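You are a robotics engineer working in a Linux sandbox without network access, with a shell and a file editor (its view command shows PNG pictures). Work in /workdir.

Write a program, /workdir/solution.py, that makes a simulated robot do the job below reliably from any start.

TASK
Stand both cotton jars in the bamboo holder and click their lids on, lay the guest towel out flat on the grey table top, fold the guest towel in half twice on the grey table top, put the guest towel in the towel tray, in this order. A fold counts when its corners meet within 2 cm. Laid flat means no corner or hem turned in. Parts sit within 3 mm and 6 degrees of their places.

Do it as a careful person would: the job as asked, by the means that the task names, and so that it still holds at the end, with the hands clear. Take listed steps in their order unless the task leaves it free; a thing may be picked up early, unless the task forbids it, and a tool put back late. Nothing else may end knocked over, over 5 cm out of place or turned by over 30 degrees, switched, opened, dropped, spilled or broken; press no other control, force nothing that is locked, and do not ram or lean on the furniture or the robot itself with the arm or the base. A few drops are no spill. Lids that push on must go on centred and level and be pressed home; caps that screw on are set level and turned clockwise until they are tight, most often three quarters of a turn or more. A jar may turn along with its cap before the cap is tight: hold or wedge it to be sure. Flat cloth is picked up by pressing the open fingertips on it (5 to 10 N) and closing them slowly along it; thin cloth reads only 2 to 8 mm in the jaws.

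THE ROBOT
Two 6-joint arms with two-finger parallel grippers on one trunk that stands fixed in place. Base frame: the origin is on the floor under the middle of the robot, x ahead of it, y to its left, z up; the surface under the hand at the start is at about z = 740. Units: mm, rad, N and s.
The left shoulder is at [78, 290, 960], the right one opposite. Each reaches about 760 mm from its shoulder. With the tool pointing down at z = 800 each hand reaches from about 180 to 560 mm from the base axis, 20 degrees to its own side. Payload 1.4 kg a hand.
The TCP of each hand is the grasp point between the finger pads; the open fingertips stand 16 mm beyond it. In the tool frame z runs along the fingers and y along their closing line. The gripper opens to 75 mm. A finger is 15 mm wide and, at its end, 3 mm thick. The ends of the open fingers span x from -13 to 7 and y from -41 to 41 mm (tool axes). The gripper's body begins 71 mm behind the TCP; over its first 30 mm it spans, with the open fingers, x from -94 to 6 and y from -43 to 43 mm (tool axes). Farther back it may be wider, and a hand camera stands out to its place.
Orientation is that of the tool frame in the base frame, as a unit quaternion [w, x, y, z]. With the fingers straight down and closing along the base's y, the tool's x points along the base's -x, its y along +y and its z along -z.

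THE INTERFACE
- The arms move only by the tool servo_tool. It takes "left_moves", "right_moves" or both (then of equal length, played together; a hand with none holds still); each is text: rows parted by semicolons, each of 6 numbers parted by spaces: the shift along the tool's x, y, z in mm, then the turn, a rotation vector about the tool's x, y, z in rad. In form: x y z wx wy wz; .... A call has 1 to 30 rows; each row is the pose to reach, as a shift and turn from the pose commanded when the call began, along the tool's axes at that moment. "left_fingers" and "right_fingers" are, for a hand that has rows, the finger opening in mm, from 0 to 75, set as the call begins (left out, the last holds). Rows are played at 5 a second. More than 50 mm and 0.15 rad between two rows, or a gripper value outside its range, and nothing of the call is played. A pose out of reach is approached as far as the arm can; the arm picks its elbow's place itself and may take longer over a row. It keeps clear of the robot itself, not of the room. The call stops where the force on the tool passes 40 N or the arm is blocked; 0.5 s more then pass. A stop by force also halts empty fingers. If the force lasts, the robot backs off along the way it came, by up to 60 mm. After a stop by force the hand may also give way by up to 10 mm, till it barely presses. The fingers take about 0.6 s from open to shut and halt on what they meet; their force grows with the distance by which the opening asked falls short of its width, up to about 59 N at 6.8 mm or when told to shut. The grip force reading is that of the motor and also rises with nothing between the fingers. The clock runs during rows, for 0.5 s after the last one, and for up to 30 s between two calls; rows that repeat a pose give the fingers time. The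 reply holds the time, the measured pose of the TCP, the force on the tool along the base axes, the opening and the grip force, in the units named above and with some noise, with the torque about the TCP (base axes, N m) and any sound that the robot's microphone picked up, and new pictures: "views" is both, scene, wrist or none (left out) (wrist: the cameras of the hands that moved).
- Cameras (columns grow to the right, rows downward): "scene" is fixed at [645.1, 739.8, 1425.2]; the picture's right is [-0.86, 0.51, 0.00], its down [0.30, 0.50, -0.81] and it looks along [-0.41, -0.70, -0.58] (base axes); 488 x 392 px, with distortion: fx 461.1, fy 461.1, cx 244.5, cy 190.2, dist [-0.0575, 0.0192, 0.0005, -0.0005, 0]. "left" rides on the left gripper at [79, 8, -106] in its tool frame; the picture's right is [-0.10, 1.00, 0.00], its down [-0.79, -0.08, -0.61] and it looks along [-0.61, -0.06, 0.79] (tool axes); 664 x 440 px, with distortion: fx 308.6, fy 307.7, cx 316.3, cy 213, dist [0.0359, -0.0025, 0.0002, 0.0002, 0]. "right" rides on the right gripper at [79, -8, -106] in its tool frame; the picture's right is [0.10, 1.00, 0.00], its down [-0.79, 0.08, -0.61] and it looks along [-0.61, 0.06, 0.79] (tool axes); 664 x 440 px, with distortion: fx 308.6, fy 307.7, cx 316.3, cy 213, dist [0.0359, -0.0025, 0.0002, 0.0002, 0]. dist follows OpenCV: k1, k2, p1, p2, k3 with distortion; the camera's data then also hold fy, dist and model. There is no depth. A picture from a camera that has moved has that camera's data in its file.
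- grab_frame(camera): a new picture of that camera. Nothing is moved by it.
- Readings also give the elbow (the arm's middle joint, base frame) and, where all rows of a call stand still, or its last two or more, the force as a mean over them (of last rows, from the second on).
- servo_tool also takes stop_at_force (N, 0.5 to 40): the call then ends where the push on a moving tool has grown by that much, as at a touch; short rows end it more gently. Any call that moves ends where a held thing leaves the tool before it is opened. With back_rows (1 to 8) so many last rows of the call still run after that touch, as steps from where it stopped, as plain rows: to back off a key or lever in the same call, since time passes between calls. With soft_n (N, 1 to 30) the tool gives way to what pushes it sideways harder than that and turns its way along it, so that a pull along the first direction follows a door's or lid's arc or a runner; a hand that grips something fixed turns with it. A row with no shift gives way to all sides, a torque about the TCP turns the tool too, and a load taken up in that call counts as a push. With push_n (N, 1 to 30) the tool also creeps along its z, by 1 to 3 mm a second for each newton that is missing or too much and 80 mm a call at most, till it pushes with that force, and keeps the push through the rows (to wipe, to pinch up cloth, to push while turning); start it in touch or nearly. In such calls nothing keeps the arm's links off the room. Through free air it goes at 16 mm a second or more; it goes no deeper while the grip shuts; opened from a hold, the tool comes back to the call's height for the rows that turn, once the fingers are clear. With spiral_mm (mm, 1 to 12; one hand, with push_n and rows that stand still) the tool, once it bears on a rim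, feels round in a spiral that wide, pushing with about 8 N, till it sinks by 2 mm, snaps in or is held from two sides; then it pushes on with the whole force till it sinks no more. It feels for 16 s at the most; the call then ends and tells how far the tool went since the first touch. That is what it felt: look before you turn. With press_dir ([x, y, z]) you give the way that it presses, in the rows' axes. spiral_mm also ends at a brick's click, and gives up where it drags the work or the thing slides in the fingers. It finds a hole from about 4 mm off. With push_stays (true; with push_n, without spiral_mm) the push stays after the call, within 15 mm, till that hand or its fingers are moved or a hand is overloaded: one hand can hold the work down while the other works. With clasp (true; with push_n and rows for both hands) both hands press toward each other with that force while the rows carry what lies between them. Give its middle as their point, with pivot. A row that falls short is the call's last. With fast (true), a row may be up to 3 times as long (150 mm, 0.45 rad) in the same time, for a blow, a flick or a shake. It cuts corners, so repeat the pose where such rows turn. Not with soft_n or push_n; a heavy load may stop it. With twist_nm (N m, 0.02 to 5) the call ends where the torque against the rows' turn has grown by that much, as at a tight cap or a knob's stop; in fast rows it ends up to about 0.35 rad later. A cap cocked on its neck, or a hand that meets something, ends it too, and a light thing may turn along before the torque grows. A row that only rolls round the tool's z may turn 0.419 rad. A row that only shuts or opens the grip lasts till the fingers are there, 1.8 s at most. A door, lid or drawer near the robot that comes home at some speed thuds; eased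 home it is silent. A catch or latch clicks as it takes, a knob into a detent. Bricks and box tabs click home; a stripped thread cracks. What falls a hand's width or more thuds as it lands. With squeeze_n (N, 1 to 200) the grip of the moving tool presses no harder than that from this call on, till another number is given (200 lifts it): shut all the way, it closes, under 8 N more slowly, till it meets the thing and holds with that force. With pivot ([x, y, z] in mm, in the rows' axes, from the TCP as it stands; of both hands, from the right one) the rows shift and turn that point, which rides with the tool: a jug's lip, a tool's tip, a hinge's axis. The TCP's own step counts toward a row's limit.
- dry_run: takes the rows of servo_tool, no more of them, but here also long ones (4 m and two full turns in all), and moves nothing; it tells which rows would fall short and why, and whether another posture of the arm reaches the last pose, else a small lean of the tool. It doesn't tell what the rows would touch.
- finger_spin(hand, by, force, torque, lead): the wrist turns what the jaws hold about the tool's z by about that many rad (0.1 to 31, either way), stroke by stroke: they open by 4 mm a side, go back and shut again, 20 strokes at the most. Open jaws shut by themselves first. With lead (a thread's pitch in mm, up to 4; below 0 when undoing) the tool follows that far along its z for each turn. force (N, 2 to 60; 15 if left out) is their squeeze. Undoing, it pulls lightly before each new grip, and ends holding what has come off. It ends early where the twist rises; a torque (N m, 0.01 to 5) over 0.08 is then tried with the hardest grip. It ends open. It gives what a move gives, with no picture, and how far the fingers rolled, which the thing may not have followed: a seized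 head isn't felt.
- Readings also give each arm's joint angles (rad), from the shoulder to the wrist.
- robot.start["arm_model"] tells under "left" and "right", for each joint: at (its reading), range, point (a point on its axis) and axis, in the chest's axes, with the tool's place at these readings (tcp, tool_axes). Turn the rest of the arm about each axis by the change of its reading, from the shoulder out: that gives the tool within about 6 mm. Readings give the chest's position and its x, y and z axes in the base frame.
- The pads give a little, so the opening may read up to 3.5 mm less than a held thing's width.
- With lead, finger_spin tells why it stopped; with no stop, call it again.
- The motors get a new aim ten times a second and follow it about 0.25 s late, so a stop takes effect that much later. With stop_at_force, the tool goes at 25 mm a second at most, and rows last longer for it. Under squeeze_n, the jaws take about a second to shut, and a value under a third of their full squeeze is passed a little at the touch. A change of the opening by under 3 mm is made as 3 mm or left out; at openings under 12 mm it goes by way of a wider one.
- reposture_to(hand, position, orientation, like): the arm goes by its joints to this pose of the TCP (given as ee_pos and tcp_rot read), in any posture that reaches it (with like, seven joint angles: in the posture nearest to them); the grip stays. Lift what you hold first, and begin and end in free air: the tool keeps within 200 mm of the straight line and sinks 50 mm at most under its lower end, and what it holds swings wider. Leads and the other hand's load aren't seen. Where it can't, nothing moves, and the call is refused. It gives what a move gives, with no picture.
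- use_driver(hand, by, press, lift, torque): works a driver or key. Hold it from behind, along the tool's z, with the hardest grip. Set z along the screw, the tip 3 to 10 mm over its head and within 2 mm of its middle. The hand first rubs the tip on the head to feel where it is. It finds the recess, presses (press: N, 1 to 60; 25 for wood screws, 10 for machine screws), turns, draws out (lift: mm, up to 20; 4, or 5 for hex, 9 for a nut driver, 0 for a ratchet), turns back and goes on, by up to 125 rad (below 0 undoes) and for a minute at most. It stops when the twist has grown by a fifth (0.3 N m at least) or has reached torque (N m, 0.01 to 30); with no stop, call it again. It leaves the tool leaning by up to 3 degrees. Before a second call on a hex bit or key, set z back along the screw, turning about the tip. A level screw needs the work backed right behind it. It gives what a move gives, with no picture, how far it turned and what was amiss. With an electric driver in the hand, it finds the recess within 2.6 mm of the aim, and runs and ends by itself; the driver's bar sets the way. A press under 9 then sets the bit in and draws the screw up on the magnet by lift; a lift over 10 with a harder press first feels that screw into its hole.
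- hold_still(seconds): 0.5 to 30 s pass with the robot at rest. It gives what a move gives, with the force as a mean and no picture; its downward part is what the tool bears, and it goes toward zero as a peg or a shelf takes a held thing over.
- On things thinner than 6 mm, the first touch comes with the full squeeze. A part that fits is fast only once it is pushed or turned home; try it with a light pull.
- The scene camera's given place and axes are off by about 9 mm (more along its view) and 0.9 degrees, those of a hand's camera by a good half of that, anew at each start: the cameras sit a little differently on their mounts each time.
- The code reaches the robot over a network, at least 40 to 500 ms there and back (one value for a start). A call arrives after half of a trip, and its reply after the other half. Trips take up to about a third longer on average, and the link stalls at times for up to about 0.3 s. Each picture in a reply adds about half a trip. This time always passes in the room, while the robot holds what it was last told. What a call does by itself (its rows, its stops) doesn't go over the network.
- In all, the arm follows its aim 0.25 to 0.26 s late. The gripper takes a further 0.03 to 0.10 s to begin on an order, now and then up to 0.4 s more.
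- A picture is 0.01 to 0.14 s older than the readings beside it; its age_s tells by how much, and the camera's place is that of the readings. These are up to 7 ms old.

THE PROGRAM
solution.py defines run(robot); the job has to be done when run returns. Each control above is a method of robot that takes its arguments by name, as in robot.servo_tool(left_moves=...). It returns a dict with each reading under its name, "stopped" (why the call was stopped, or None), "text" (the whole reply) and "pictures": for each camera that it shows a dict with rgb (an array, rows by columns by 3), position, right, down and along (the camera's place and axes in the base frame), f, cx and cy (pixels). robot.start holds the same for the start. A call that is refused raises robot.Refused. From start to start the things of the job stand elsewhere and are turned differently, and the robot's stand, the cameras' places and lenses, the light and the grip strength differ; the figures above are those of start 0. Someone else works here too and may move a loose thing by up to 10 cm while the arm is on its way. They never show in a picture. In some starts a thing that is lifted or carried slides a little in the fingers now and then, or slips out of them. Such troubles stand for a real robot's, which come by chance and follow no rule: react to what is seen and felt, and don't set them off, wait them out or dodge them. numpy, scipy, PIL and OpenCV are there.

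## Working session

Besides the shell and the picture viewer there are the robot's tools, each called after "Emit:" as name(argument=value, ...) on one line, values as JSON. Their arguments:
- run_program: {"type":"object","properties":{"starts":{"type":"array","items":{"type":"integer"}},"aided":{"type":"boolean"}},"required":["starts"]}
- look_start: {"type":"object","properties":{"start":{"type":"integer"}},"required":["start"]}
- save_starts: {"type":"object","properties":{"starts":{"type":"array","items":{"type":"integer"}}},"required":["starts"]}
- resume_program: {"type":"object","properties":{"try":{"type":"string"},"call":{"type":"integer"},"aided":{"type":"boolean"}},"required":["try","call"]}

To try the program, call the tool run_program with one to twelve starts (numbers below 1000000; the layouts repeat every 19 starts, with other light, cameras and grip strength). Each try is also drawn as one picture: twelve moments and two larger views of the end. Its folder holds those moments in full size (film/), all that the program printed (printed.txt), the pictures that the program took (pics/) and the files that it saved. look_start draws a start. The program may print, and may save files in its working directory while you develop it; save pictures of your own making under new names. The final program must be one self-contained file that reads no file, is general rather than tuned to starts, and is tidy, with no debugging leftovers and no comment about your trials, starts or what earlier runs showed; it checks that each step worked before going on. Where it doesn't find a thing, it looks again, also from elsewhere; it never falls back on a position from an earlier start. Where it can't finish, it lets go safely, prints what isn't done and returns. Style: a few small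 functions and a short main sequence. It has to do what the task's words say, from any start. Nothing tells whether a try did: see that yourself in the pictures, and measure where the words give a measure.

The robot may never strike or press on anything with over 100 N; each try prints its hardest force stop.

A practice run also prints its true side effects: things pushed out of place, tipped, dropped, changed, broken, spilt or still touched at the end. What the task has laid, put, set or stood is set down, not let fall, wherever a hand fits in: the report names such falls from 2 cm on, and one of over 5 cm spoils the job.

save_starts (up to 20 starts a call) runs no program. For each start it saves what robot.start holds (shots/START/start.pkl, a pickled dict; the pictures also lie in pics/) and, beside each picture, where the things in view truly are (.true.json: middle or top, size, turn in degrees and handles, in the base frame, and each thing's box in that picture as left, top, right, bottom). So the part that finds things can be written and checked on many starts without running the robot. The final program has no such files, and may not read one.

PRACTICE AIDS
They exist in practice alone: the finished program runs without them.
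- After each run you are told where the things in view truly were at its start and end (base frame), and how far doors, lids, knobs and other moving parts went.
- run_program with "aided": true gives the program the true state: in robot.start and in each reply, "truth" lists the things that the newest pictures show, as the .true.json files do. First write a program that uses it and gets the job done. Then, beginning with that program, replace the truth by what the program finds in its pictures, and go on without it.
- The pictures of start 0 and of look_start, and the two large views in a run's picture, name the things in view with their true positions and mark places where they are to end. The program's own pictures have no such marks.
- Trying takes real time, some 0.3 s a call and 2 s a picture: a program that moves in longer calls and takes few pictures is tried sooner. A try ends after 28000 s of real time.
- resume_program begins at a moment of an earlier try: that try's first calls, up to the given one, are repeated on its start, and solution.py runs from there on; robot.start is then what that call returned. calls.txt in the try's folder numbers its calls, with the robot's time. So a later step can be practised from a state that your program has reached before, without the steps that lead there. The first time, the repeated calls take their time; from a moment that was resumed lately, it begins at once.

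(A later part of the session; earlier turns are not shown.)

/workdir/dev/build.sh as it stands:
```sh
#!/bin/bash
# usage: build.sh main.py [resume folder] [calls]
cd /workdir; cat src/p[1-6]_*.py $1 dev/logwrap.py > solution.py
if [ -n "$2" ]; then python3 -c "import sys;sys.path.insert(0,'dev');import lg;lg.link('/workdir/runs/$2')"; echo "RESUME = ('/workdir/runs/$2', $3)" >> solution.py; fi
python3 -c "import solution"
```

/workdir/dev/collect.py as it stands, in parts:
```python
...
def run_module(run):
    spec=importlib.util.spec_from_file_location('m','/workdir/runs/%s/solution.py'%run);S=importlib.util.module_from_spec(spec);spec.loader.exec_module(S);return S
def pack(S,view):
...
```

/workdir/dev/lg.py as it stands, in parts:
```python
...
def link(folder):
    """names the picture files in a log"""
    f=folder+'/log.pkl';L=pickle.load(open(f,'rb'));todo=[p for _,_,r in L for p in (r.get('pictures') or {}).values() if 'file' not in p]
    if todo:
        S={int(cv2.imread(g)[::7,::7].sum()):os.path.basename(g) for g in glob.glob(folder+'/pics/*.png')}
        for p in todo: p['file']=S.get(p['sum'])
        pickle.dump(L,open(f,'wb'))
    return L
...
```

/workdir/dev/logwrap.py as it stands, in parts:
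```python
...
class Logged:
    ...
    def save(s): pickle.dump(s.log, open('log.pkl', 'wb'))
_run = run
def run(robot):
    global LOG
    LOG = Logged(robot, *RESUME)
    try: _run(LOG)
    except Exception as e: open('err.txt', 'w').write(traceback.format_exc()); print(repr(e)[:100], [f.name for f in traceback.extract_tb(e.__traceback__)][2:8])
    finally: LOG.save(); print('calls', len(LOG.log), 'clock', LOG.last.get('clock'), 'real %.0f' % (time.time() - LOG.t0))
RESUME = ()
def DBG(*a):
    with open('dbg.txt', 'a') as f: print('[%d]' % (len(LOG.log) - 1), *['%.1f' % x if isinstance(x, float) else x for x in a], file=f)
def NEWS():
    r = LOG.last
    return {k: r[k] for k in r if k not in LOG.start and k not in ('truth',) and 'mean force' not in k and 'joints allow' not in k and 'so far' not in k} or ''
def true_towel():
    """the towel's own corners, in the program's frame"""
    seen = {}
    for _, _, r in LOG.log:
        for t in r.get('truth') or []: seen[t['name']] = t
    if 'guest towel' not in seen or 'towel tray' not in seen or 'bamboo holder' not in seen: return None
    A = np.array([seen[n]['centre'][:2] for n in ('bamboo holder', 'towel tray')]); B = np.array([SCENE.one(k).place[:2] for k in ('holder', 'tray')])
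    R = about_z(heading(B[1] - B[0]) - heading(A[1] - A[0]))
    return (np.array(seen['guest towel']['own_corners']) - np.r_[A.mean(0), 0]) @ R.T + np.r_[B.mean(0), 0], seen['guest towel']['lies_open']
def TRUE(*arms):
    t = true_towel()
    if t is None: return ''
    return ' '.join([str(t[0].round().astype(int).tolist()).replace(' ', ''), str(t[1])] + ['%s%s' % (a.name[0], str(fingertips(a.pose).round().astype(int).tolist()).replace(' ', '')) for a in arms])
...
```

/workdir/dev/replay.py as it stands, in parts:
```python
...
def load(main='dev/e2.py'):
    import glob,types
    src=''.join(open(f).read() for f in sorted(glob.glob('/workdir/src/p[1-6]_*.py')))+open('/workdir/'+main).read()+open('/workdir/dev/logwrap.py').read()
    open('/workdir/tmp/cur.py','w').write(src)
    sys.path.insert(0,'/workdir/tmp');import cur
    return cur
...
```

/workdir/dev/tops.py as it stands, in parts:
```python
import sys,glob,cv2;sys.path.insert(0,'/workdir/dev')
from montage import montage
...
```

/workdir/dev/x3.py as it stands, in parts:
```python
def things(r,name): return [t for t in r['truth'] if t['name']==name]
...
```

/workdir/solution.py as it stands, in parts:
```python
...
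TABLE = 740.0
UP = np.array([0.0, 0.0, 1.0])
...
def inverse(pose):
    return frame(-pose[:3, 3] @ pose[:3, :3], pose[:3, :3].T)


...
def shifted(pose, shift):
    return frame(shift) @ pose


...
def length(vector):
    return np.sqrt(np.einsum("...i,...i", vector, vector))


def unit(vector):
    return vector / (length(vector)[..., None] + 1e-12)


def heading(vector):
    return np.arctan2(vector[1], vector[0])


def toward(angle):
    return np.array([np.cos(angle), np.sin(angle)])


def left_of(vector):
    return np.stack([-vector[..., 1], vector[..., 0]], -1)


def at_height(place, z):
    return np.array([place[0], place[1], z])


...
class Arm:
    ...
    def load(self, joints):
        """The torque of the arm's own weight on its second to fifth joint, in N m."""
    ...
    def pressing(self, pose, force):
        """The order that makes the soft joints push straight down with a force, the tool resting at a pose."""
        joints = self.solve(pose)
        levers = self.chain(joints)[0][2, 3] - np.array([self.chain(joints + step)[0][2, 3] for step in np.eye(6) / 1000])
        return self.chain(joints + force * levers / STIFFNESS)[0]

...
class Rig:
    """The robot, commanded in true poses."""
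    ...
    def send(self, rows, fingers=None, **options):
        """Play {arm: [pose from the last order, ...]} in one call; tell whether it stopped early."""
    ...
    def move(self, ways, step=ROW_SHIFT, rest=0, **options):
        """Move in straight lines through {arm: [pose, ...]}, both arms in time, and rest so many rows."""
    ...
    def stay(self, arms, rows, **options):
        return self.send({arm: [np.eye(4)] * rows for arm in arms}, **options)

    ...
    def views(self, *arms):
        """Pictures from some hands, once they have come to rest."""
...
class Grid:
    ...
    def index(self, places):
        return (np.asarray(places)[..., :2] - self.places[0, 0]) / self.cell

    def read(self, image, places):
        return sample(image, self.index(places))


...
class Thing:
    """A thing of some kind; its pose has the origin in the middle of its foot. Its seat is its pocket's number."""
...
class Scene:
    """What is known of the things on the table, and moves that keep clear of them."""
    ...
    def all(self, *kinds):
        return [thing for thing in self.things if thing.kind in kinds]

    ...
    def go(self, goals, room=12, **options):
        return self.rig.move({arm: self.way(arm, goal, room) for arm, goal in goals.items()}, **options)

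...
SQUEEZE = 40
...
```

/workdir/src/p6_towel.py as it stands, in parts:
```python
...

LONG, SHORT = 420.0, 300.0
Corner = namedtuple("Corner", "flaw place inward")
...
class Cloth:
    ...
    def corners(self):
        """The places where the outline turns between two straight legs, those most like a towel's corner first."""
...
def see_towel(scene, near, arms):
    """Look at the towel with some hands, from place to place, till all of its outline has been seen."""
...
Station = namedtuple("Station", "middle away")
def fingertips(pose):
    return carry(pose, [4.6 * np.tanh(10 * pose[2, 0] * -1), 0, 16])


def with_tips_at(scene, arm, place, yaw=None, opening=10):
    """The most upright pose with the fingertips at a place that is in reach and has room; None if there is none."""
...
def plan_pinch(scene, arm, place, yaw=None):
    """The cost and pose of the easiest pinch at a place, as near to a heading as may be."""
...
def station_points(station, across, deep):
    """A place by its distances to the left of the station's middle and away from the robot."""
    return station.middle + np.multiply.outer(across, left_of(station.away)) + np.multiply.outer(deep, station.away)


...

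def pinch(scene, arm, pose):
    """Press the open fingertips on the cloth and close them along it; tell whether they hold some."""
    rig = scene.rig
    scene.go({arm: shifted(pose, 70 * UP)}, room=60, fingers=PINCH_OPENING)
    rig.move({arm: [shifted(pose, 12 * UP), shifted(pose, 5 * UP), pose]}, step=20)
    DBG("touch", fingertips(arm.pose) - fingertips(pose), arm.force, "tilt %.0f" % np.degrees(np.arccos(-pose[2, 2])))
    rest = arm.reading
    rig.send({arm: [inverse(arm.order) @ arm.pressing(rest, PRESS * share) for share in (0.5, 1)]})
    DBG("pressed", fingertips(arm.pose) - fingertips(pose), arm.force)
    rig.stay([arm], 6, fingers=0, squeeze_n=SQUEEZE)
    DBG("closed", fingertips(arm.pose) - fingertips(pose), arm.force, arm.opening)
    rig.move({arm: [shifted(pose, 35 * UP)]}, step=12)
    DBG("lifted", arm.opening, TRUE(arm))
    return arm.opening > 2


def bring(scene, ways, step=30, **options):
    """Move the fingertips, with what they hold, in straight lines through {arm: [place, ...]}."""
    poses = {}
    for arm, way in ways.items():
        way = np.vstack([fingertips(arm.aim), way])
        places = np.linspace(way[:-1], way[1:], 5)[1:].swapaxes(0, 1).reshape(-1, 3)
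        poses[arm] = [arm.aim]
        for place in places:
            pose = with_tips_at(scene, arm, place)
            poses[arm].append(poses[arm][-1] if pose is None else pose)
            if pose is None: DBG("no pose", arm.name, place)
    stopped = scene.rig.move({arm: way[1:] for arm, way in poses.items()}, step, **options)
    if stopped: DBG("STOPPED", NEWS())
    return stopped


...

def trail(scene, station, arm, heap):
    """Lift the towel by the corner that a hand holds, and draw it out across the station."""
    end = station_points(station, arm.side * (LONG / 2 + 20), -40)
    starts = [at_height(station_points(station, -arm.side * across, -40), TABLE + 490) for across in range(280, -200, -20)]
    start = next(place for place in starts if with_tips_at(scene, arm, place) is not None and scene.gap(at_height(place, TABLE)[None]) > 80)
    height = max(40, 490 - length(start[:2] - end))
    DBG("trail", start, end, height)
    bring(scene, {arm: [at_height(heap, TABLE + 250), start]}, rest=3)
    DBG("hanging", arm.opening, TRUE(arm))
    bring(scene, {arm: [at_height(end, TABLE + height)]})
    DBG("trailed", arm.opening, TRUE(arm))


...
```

View /workdir/tmp/v.png

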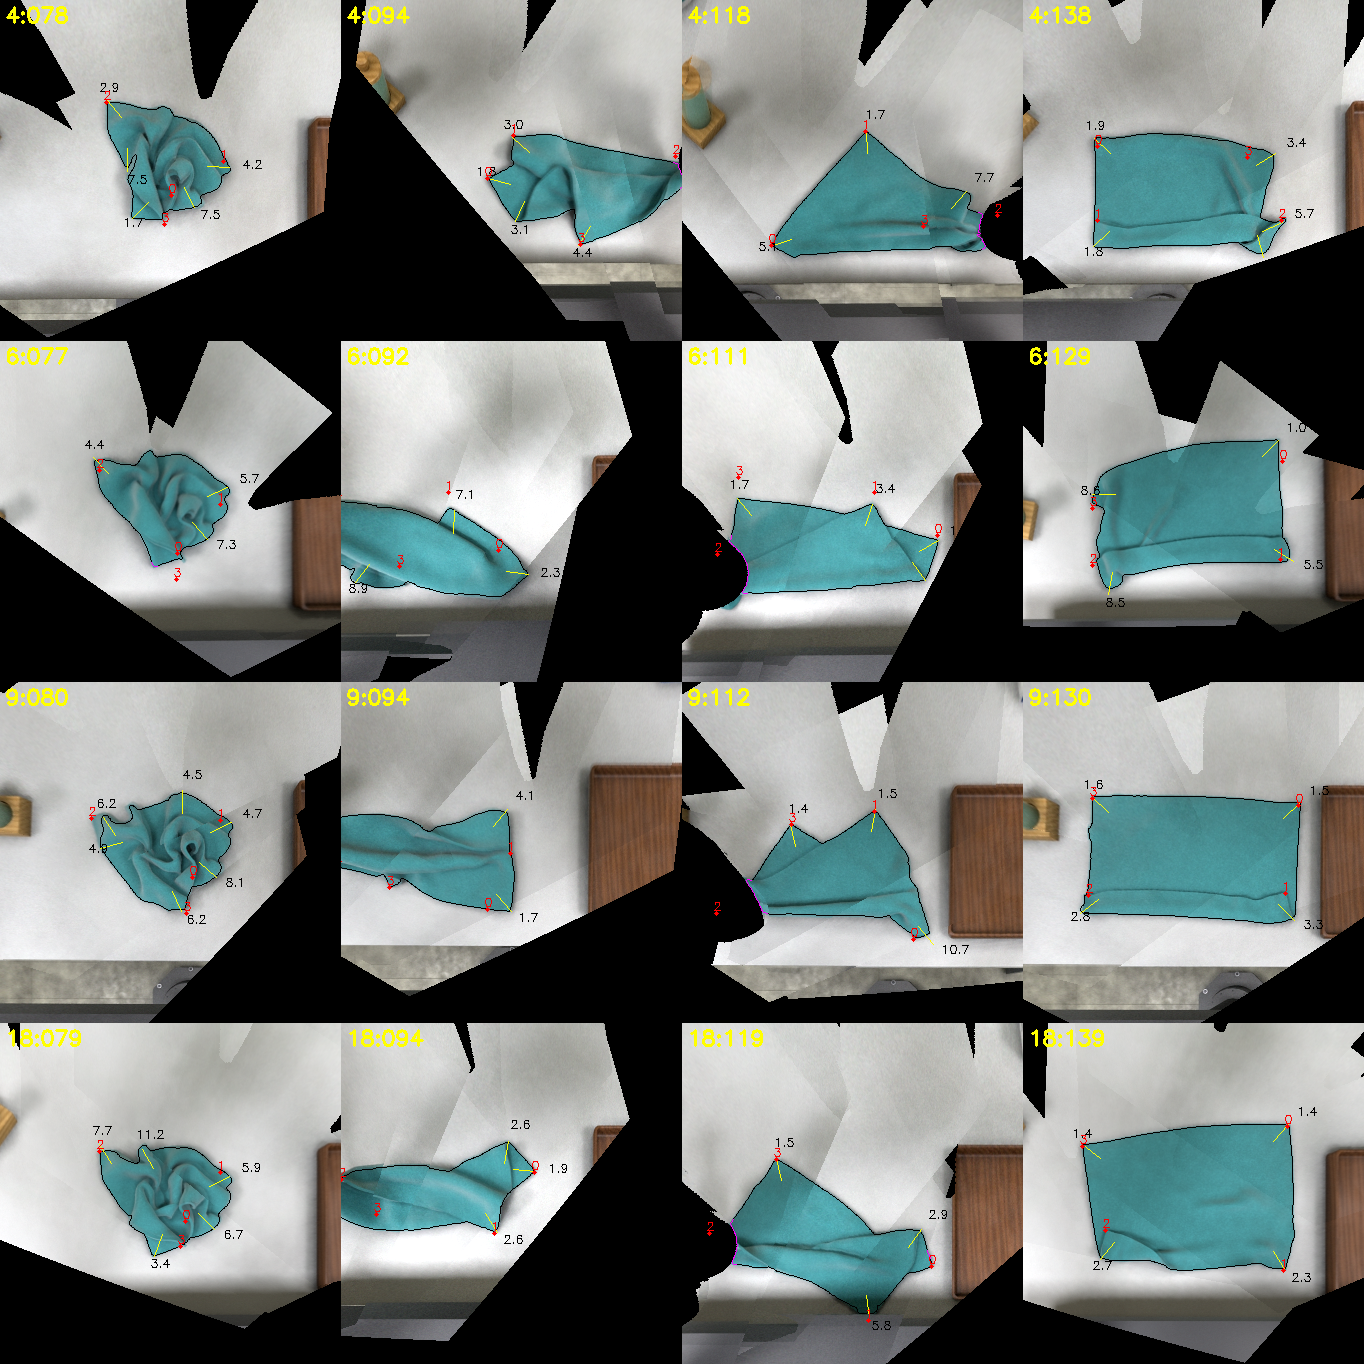

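```bash
cd /workdir; python3 - <<'E'
p='src/p6_towel.py';a=open(p).read()
a=a.replace('LONG, SHORT = 420.0, 300.0','LONG, SHORT = 410.0, 300.0')
i=a.index('def pinch(');j=a.index('def trail(')
a=a[:i]+'''def pinch(scene, poses):
    """Press the open fingertips on the cloth at {arm: pose} and close them along it; tell whether all hold some."""
    rig = scene.rig

    def report(tag):
        DBG(tag, *[(fingertips(a.pose) - fingertips(p), a.force, a.opening) for a, p in poses.items()])

    scene.go({arm: shifted(pose, 70 * UP) for arm, pose in poses.items()}, room=60, fingers=PINCH_OPENING)
    rig.move({arm: [shifted(pose, z * UP) for z in (12, 5, 0)] for arm, pose in poses.items()}, step=20)
    rig.send({arm: [inverse(arm.order) @ arm.pressing(arm.reading, PRESS * share) for share in (0.5, 1)] for arm in poses})
    rig.stay(poses, 6, fingers=0, squeeze_n=SQUEEZE)
    DBG("closed", *["tilt %.0f %s fz %.1f op %.1f" % (np.degrees(np.arccos(-p[2, 2])), fingertips(a.pose) - fingertips(p), a.force[2], a.opening) for a, p in poses.items()])
    rig.move({arm: [shifted(pose, 25 * UP)] for arm, pose in poses.items()}, step=12)
    DBG("lifted", [a.opening for a in poses], TRUE(*poses))
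    return all(arm.opening > 2 for arm in poses)


def bring(scene, ways, yaw=None, step=30, **options):
    """Move the fingertips, with what they hold, in straight lines through {arm: [place, ...]}."""
    poses = {}
    for arm, way in ways.items():
        way = np.vstack([fingertips(arm.aim), way])
        pieces = int(length(np.diff(way, axis=0)).max() / 100) + 1
        poses[arm] = [arm.aim]
        for place in np.linspace(way[:-1], way[1:], pieces + 1)[1:].swapaxes(0, 1).reshape(-1, 3):
            pose = with_tips_at(scene, arm, place, yaw)
            pose = with_tips_at(scene, arm, place) if pose is None else pose
            poses[arm].append(poses[arm][-1] if pose is None else pose)
            if pose is None: DBG("no pose", arm.name, place)
    stopped = scene.rig.move({arm: way[1:] for arm, way in poses.items()}, step, **options)
    if stopped: DBG("STOPPED", NEWS())
    return stopped


def release(scene, *arms):
    scene.rig.stay(arms, 4, fingers=PINCH_OPENING)
    scene.rig.move({arm: [shifted(arm.pose, 30 * UP), shifted(arm.pose, 70 * UP)] for arm in arms}, step=20)


'''+a[j:]
a=a.replace('''        pieces = int(length(np.diff(way, axis=0)).max() / 100) + 1
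''','').replace('''    poses = {}
    for arm, way in ways.items():
        way = np.vstack([fingertips(arm.aim), way])
''','''    ways, poses = {arm: np.vstack([fingertips(arm.aim), way]) for arm, way in ways.items()}, {}
    pieces = int(max(length(np.diff(way, axis=0)).max() for way in ways.values()) / 100) + 1
    for arm, way in ways.items():
''')
open(p,'w').write(a)
E
cat >> dev/logwrap.py <<'E'
def variant(table):
    for k in range(1000):
        try: os.mkdir('/workdir/tmp/queue/%d' % k)
        except FileExistsError: continue
        print('variant', k, table[k % len(table)]); DBG('variant', table[k % len(table)]); return table[k % len(table)]
def restore(run):
    """scene as at the end of a logged run, from its saved state"""
    global SCENE
    st = pickle.load(open('/workdir/runs/%s/state.pkl' % run, 'rb'))
    rig = Rig(LOG); SCENE = Scene(rig)
    for a, d in zip(rig.arms, st['arms']): a.errors, a.mount, a.white = d
    for k, p, s in st['things']: t = Thing(k, p); t.seat = s; SCENE.things.append(t)
    global SEEN; SEEN = st['truth']
    return rig, SCENE
SEEN = {}
def save_state(path='state.pkl'):
    seen = dict(SEEN)
    for _, _, r in LOG.log:
        for t in r.get('truth') or []: seen[t['name']] = t
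    pickle.dump(dict(arms=[(a.errors, a.mount, a.white) for a in SCENE.rig.arms], things=[(t.kind, t.pose, t.seat) for t in SCENE.things], truth=seen), open(path, 'wb'))
E
sed -i 's/^    seen = {}$/    seen = dict(SEEN)/' dev/logwrap.py
python3 - <<'E'
p='/workdir/dev/logwrap.py';a=open(p).read()
a=a.replace("    finally: LOG.save(); print","    finally: LOG.save(); 'SCENE' in globals() and save_state(); print")
open(p,'w').write(a)
E
cat > dev/mkstate.py <<'E'
import sys,importlib.util,pickle;sys.path.insert(0,'/workdir/dev');import lg
for run in sys.argv[1:]:
    spec=importlib.util.spec_from_file_location('m','/workdir/runs/%s/solution.py'%run);S=importlib.util.module_from_spec(spec);spec.loader.exec_module(S)
    S.DBG=lambda*a:0;S.SHOW=lambda*a:0;F='/workdir/runs/'+run;lg.link(F);S.LOG=S.Logged(None,F,10**6)
    try:S._run(S.LOG)
    except BaseException as e:print(repr(e))
    seen={t['name']:t for _,_,r in S.LOG.log for t in r.get('truth') or []}
    pickle.dump(dict(arms=[(a.errors,a.mount,a.white) for a in S.SCENE.rig.arms],things=[(t.kind,t.pose,t.seat) for t in S.SCENE.things],truth=seen),open(F+'/state.pkl','wb'))
E
python3 dev/mkstate.py 019_start9 & python3 dev/mkstate.py 019_start18; wait; tail -2 runs/019_start9/calls.txt | cut -c1-150
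cat > dev/e6.py <<'E'

def far_pair(cloth, station):
    cs = [c for c in cloth.corners() if (c.place - station.middle) @ station.away > 40]
    cs = sorted(cs, key=lambda c: c.place @ left_of(station.away))
    return cs[-1].place, cs[0].place

def edge_grips(a, b, V, sign=1):
    along = unit(b - a); normal = left_of(along) * sign
    return a + V['s'] * along - V['e'] * normal, b - V['s'] * along - V['e'] * normal, heading(left_of(along))

def run(robot):
    global PRESS, PINCH_OPENING
    rig, scene = restore('019_start9')
    V = variant([dict(e=7, s=35, op=60), dict(e=14, s=35, op=60), dict(e=7, s=22, op=60)])
    PRESS, PINCH_OPENING = 9, V['op']
    station = Station(np.array([450.0, -50]), toward(0))
    arms = rig.arms
    for step in ('lay', 'fold'):
        cloth = see_towel(scene, station.middle, arms)
        a, b = far_pair(cloth, station)
        p, q, yaw = edge_grips(a, b, V)
        DBG(step, a, b)
        if not pinch(scene, {arm: plan_pinch(scene, arm, g, yaw)[1] for arm, g in zip(arms, (p, q))}):
            release(scene, *arms); return
        span = length(p - q) - 6
        if step == 'lay':
            at = lambda deep, height: {arm: [at_height(station_points(station, arm.side * span / 2, d), TABLE + h) for d, h in zip(deep, height)] for arm in arms}
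            bring(scene, at([40, 100, 200], [150, 330, 330]), 0, rest=2)
            DBG('hang', TRUE(*arms))
            bring(scene, at([180, -80, -143], [290, 35, 6]), 0)
        else:
            n = -toward(yaw); D = SHORT - 2 * V['e']
            bring(scene, {arm: [at_height(g + n * D * s, TABLE + h) for s, h in ((0.25, 75), (0.5, 115), (0.75, 80), (0.93, 30), (1, 9))] for arm, g in zip(arms, (p, q))}, yaw, step=20)
        rig.views(*arms)
        DBG('down', [x.opening for x in arms], TRUE(*arms))
        release(scene, *arms)
        DBG('released', TRUE())
    see_towel(scene, station.middle - [70, 0], arms)
E
rm -rf tmp/queue; mkdir tmp/queue; dev/build.sh dev/e6.py
```

```text
129 315.3 s servo_tool
130 316.2 s servo_tool
```

```bash
cd /workdir; ls; ls src dev runs | head -120; wc -l src/*.py
```

```text
dev
pics
runs
shots
solution.py
src
start0
tmp
dev:
base.py
build.sh
cal0.py
calls.py
cam.py
collect.py
e1.py
e2.py
e3.py
e4.py
e5.py
e6.py
edge.py
errfit.py
fitdims.py
fitset.py
gripfit.py
kin0.py
lg.py
logwrap.py
mkstate.py
montage.py
replay.py
showlog.py
tops.py
truepose.py
truepose2.py
tsurvey.py
x1.py
x2.py
x3.py
x4.py
x5.py

runs:
002_start0
003_start0
003_start19
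004_start0
006_start0
006_start19
006_start38
007_start0
007_start19
007_start38
008_start0
009_start0
009_start1
009_start2
009_start3
009_start4
009_start5
009_start6
009_start7
009_start8
009_start9
010_start0
010_start1
010_start11
010_start13
011_start11
012_start0
012_start1
012_start11
012_start13
012_start2
012_start4
013_start0
014_start0
014_start1
014_start11
014_start15
014_start16
014_start18
014_start3
014_start5
015_start9
016_start9
017_start0
017_start1
017_start11
017_start15
017_start16
017_start18
017_start3
017_start5
018_start10
018_start12
018_start13
018_start14
018_start17
018_start18
018_start2
018_start37
018_start4
018_start6
018_start7
018_start8
019_start14
019_start17
019_start18
019_start4
019_start6
019_start9

src:
p1_geometry.py
p2_motion.py
p3_vision.py
p4_scene.py
p5_jars.py
p6_towel.py
  247 src/p1_geometry.py
   87 src/p2_motion.py
  300 src/p3_vision.py
  308 src/p4_scene.py
  342 src/p5_jars.py
  223 src/p6_towel.py
 1507 total
```

```bash
cd /workdir; cat src/p1_geometry.py src/p2_motion.py
```

```text
"""Stand two cotton jars in their holder and lid them; flatten, fold and put away a guest towel.

The arms' readings are centimetres and degrees off, so the program first looks round with the hand
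cameras and fits the arms' errors together with the places of the things. All poses after that are
true ones: 4 x 4 matrices in the base frame, in millimetres.
"""
import copy
import itertools
from collections import namedtuple
from functools import cached_property
from operator import itemgetter

import cv2
import numpy as np
from scipy.ndimage import gaussian_filter1d, map_coordinates, maximum_filter1d
from scipy.spatial.transform import Rotation

TABLE = 740.0
UP = np.array([0.0, 0.0, 1.0])
by_first = itemgetter(0)


class Failed(Exception):
    """A step could not be done."""


# ---------------------------------------------------------------- geometry

def turn(vector):
    return cv2.Rodrigues(np.asarray(vector, float))[0]


def turn_of(rotation):
    sine = (rotation - rotation.T)[[2, 0, 1], [1, 2, 0]] / 2
    if np.trace(rotation) < 0:
        return Rotation.from_matrix(rotation).as_rotvec()
    return sine / np.sinc(np.arctan2(length(sine), (np.trace(rotation) - 1) / 2) / np.pi)


def about_y(angle):
    return turn([0, angle, 0])


def about_z(angle):
    return turn([0, 0, angle])


def frame(place=(0, 0, 0), rotation=None):
    pose = np.eye(4)
    pose[:3, 3] = place
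    if rotation is not None:
        pose[:3, :3] = rotation
    return pose


def nudge(twist):
    return frame(twist[:3], turn(twist[3:]))


def twist_of(pose):
    return np.r_[pose[:3, 3], turn_of(pose[:3, :3])]


def inverse(pose):
    return frame(-pose[:3, 3] @ pose[:3, :3], pose[:3, :3].T)


def carry(pose, points):
    return np.asarray(points, float) @ pose[:3, :3].T + pose[:3, 3]


def shifted(pose, shift):
    return frame(shift) @ pose


def raised(pose, z):
    return shifted(pose, UP * max(0, z - pose[2, 3]))


def between(first, last, share):
    swing = turn(share * turn_of(first[:3, :3].T @ last[:3, :3]))
    return frame(first[:3, 3] + share * (last[:3, 3] - first[:3, 3]), first[:3, :3] @ swing)


def length(vector):
    return np.sqrt(np.einsum("...i,...i", vector, vector))


def unit(vector):
    return vector / (length(vector)[..., None] + 1e-12)


def heading(vector):
    return np.arctan2(vector[1], vector[0])


def toward(angle):
    return np.array([np.cos(angle), np.sin(angle)])


def left_of(vector):
    return np.stack([-vector[..., 1], vector[..., 0]], -1)


def at_height(place, z):
    return np.array([place[0], place[1], z])


def off_segment(points, first, last):
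    share = np.clip((points - first) @ (last - first) / (length(last - first) ** 2 + 1e-9), 0, 1)
    return length(points - first - share[..., None] * (last - first))


# ---------------------------------------------------------------- the arms' geometry

DOWN = np.diag([-1.0, 1.0, -1.0])
LOWEST = np.array([-2.583, -1.536, 0.5, -1.536, 0.035, -2.059])
HIGHEST = np.array([3.019, 2.059, 3.054, 1.536, 3.107, 2.059])
UPPER_ARM, FOREARM, WRIST_DROP = 264.0, np.array([245.0, 0, 60]), 74.0
WRIST_TO_TCP = np.array([44.0, 0, 166.3])
# The arm's errors: six joint offsets, the shift and lean of its foot, the give of four joints.
USUAL_ERRORS = np.r_[np.zeros(10), -0.012, 0, 1e-3, 1.8e-3, 5.5e-3, 0.03]
ERROR_SPREAD = np.r_[0.02, 0.02, 0.02, 0.06, 0.04, 0.06, 12, 7, 6, 0.004, 0.008, 0.002, 5e-4, 1e-3, 2e-3, 0.016]
STIFFNESS = np.array([420.0, 420.0, 280.0, 24.0, 24.0, 24.0])
CAMERA_MOUNT = {"left": frame([79.5, 7.9, -105.7], turn([-0.496, -0.548, 1.602])),
                "right": frame([79.5, -7.9, -105.7], turn([-0.533, -0.484, 1.416]))}


def aimed(bearing, tilt=0.0, spin=0.0):
    """The tool pointing down, leaned out along a bearing by tilt and rolled about its axis by spin."""
    return about_z(bearing) @ about_y(-tilt) @ about_z(spin) @ DOWN


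class Arm:
    """One arm: its chain of joints, its fitted errors and its camera's mount."""

    def __init__(self, name):
        self.name = name
        self.side = 1.0 if name == "left" else -1.0
        self.foot = np.array([60.0, 300.0 * self.side, 960.0])
        self.errors = USUAL_ERRORS.copy()
        self.mount = CAMERA_MOUNT[name]
        self.white = self.reading = self.joints = self.opening = self.force = self.held = self.order = None
        self.calls = 0

    def chain(self, joints):
        """The tool's pose and the places of shoulder, elbow and the two wrist joints, as built."""
        rotation = about_z(-self.side * joints[0])
        places = [self.foot + rotation[:, 0] * 20]
        links = (UP * UPPER_ARM, FOREARM, -UP * WRIST_DROP)
        for angle, link in zip(joints[1:4] - [0, np.pi / 2, np.pi / 2], links):
            rotation = rotation @ about_y(angle)
            places.append(places[-1] + rotation @ link)
        rotation = rotation @ turn([self.side * (joints[4] - np.pi / 2), 0, 0])
        rotation = rotation @ about_z(self.side * joints[5]) @ DOWN
        return frame(places[-1] + rotation @ WRIST_TO_TCP, rotation), np.array(places)

    def solve(self, pose):
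        """The joint angles of a pose as built; one out of reach gives a straight elbow."""
        wrist = carry(pose, -WRIST_TO_TCP) - self.foot
        bearing = heading(wrist)
        m = about_z(-bearing) @ pose[:3, :3] @ DOWN
        pitch, sway = np.arctan2(m[0, 2], m[2, 2]), np.arcsin(np.clip(-m[1, 2], -1, 1))
        out = length(wrist[:2]) - 20 + WRIST_DROP * np.sin(pitch)
        up = wrist[2] + WRIST_DROP * np.cos(pitch)
        fore = length(FOREARM)
        bend = np.arccos(np.clip((out**2 + up**2 - UPPER_ARM**2 - fore**2) / (2 * UPPER_ARM * fore), -1, 1))
        shoulder = np.arctan2(out, up) - np.arctan2(fore * np.sin(bend), UPPER_ARM + fore * np.cos(bend))
        elbow = bend + np.arctan2(FOREARM[2], FOREARM[0])
        return np.array([-self.side * bearing, shoulder, elbow, pitch + np.pi - shoulder - elbow,
                         np.pi / 2 + self.side * sway, self.side * np.arctan2(m[1, 0], m[1, 1])])

    def load(self, joints):
        """The torque of the arm's own weight on its second to fifth joint, in N m."""
        tool, places = self.chain(joints)
        middles = np.vstack([(places[:3] + places[1:]) / 2, places[3] + tool[:3, :3] @ [5, 0, 57]])
        weights = np.array([12.8, 9.8, 4.4, 11.3]) / 1000
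        moments = np.array([weights[k:] @ (middles[k:, :2] - places[k, :2]) for k in range(4)])
        out = toward(-self.side * joints[0])
        return np.r_[moments[:3] @ out, self.side * np.cos(joints[1:4].sum()) * moments[3] @ left_of(out)]

    def truly(self, joints, errors=None, load=None):
        """Where the tool truly is when the motors read these angles."""
        errors = self.errors if errors is None else errors
        give = np.r_[0, errors[12:] * (self.load(joints) if load is None else load), 0]
        stand = frame(self.foot) @ nudge(errors[6:12]) @ frame(-self.foot)
        return stand @ self.chain(joints + errors[:6] + give)[0]

    def to_joints(self, pose):
        """The motor angles that put the tool truly at a pose."""
        stand = frame(self.foot) @ nudge(self.errors[6:12]) @ frame(-self.foot)
        joints = self.solve(inverse(stand) @ pose) - self.errors[:6]
        return joints - np.r_[0, self.errors[12:] * self.load(joints), 0]

    def slack(self, pose):
        """How far, in rad, the joints stay from their ends, and the elbow from straight; below zero: out of reach."""
        joints = self.to_joints(pose)
        return min(((joints - LOWEST) * [1, 1, 0.5, 1, 1, 1]).min(), (HIGHEST - joints).min())

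    def pressing(self, pose, force):
        """The order that makes the soft joints push straight down with a force, the tool resting at a pose."""
        joints = self.solve(pose)
        levers = self.chain(joints)[0][2, 3] - np.array([self.chain(joints + step)[0][2, 3] for step in np.eye(6) / 1000])
        return self.chain(joints + force * levers / STIFFNESS)[0]

    def swing(self, first, last):
        """Poses from one to another with the joints turning evenly, no lower than a straight line."""
        start, end = self.to_joints(first), self.to_joints(last)
        count = rows_between(first, last, ROW_SHIFT)
        path = [self.truly(start + (end - start) * (k + 1) / count) for k in range(count)]
        heights = np.linspace(first[2, 3], last[2, 3], count + 1)[1:]
        return [raised(pose, z) for pose, z in zip(path[:-1], heights)] + [last]

    def bearing(self, place):
        return heading(np.asarray(place)[:2] - self.foot[:2])

    def distance(self, place):
        return length(np.asarray(place)[:2] - self.foot[:2])

    def polar(self, inward, distance, z, tilt=0.0, spin=0.0):
        """A pose by its bearing toward the robot's middle and its distance from the arm's foot."""
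        bearing = -self.side * inward
        place = at_height(self.foot[:2] + distance * toward(bearing), z)
        return frame(place, aimed(bearing, tilt, -self.side * spin))

    def body(self, pose=None):
        """Points along the arm and its hand, at a pose or as they stand."""
        tool, places = self.chain(self.joints if pose is None else self.to_joints(pose))
        line = np.vstack([places, carry(tool, [[-44, 0, -100], [0, 0, -30], [0, 0, -100], [79, 0, -106]])])
        return np.linspace(line[:-1], line[1:], 6).reshape(-1, 3)

    @property
    def pose(self):
        return self.truly(self.joints)

    @property
    def place(self):
        return self.pose[:3, 3]

    @property
    def aim(self):
        """The pose that the arm was last told to take."""
        return self.truly(self.solve(self.order))

    def built(self, pose):
        """What the arm reads when it truly is at a pose."""
        return self.chain(self.to_joints(pose))[0]


# ---------------------------------------------------------------- moving

ROW_SHIFT, ROW_TURN = 45.0, 0.13


def rows_between(first, last, step):
    shift = length(last[:3, 3] - first[:3, 3])
    swing = length(turn_of(first[:3, :3].T @ last[:3, :3]))
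    return int(np.ceil(max(1, shift / step, swing / ROW_TURN)))


class Rig:
    """The robot, commanded in true poses."""

    def __init__(self, robot):
        self.robot, self.heard, self.stopped = robot, "", False
        self.arms = (Arm("left"), Arm("right"))
        self.note(robot.start)
        for arm in self.arms:
            arm.order = arm.reading

    def other(self, arm):
        return self.arms[arm is self.arms[0]]

    def note(self, reply):
        self.reply = reply
        self.heard += str(reply.get("heard", ""))
        for arm in self.arms:
            w, x, y, z = reply[arm.name + "_tcp_rot"]
            arm.reading = frame(reply[arm.name + "_ee_pos"], Rotation.from_quat([x, y, z, w]).as_matrix())
            arm.joints = arm.solve(arm.reading)
            arm.opening = reply[arm.name + "_opening"]
            arm.force = np.array(reply[arm.name + "_ft_force"])

    def send(self, rows, fingers=None, **options):
        """Play {arm: [pose from the last order, ...]} in one call; tell whether it stopped early."""
        for arm, poses in rows.items():
            options[arm.name + "_moves"] = "; ".join(" ".join("%.4f" % v for v in twist_of(p)) for p in poses)
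            if fingers is not None:
                options[arm.name + "_fingers"] = fingers
        self.note(self.robot.servo_tool(**options))
        self.stopped = bool(self.reply["stopped"]) or any("out of reach" in key for key in self.reply)
        for arm, poses in rows.items():
            # The standing order is not told: after a stop or a push it is the reading, and near it otherwise.
            arm.calls = 1 if self.stopped or "push_n" in options else min(arm.calls + 1, 6)
            arm.order = between(arm.reading, arm.order @ poses[-1], 1 - 1 / arm.calls)
        return self.stopped

    def play(self, steps, views=None, **options):
        """Play {arm: [pose, ...]}, a row for each pose."""
        count = len(next(iter(steps.values())))
        for begin in range(0, count, 30):
            if views and begin + 30 >= count:
                options["views"] = views
            if self.send({arm: [inverse(arm.order) @ arm.built(pose) for pose in poses[begin:begin + 30]]
                          for arm, poses in steps.items()}, **options):
                break
        return self.stopped

    def move(self, ways, step=ROW_SHIFT, rest=0, **options):
        """Move in straight lines through {arm: [pose, ...]}, both arms in time, and rest so many rows."""
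        steps = {arm: [arm.aim] for arm in ways}
        for index in range(max(len(way) for way in ways.values())):
            goals = {arm: way[min(index, len(way) - 1)] for arm, way in ways.items()}
            count = max(rows_between(steps[arm][-1], goal, step) for arm, goal in goals.items())
            for arm, goal in goals.items():
                steps[arm] += [between(steps[arm][-1], goal, (k + 1) / count) for k in range(count)]
        return self.play({arm: poses[1:] + poses[-1:] * rest for arm, poses in steps.items()}, **options)

    def stay(self, arms, rows, **options):
        return self.send({arm: [np.eye(4)] * rows for arm in arms}, **options)

    def press(self, arm, force):
        """Push straight down from where the tool rests, slowly up to a force, and ease off again."""
        shares = np.r_[np.linspace(0.1, 1, 10), 1, 1, 0.7, 0.4, 0.15, 0]
        return self.send({arm: [inverse(arm.order) @ arm.pressing(arm.reading, force * share) for share in shares]})

    def views(self, *arms):
        """Pictures from some hands, once they have come to rest."""
        for _ in range(4):
            before = [arm.place for arm in arms]
            self.stay(arms, 1, views="wrist")
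            if max(length(arm.place - place) for arm, place in zip(arms, before)) < 2.5:
                break
        return [View(arm, self.reply["pictures"][arm.name], self.other(arm).body()) for arm in arms]
```

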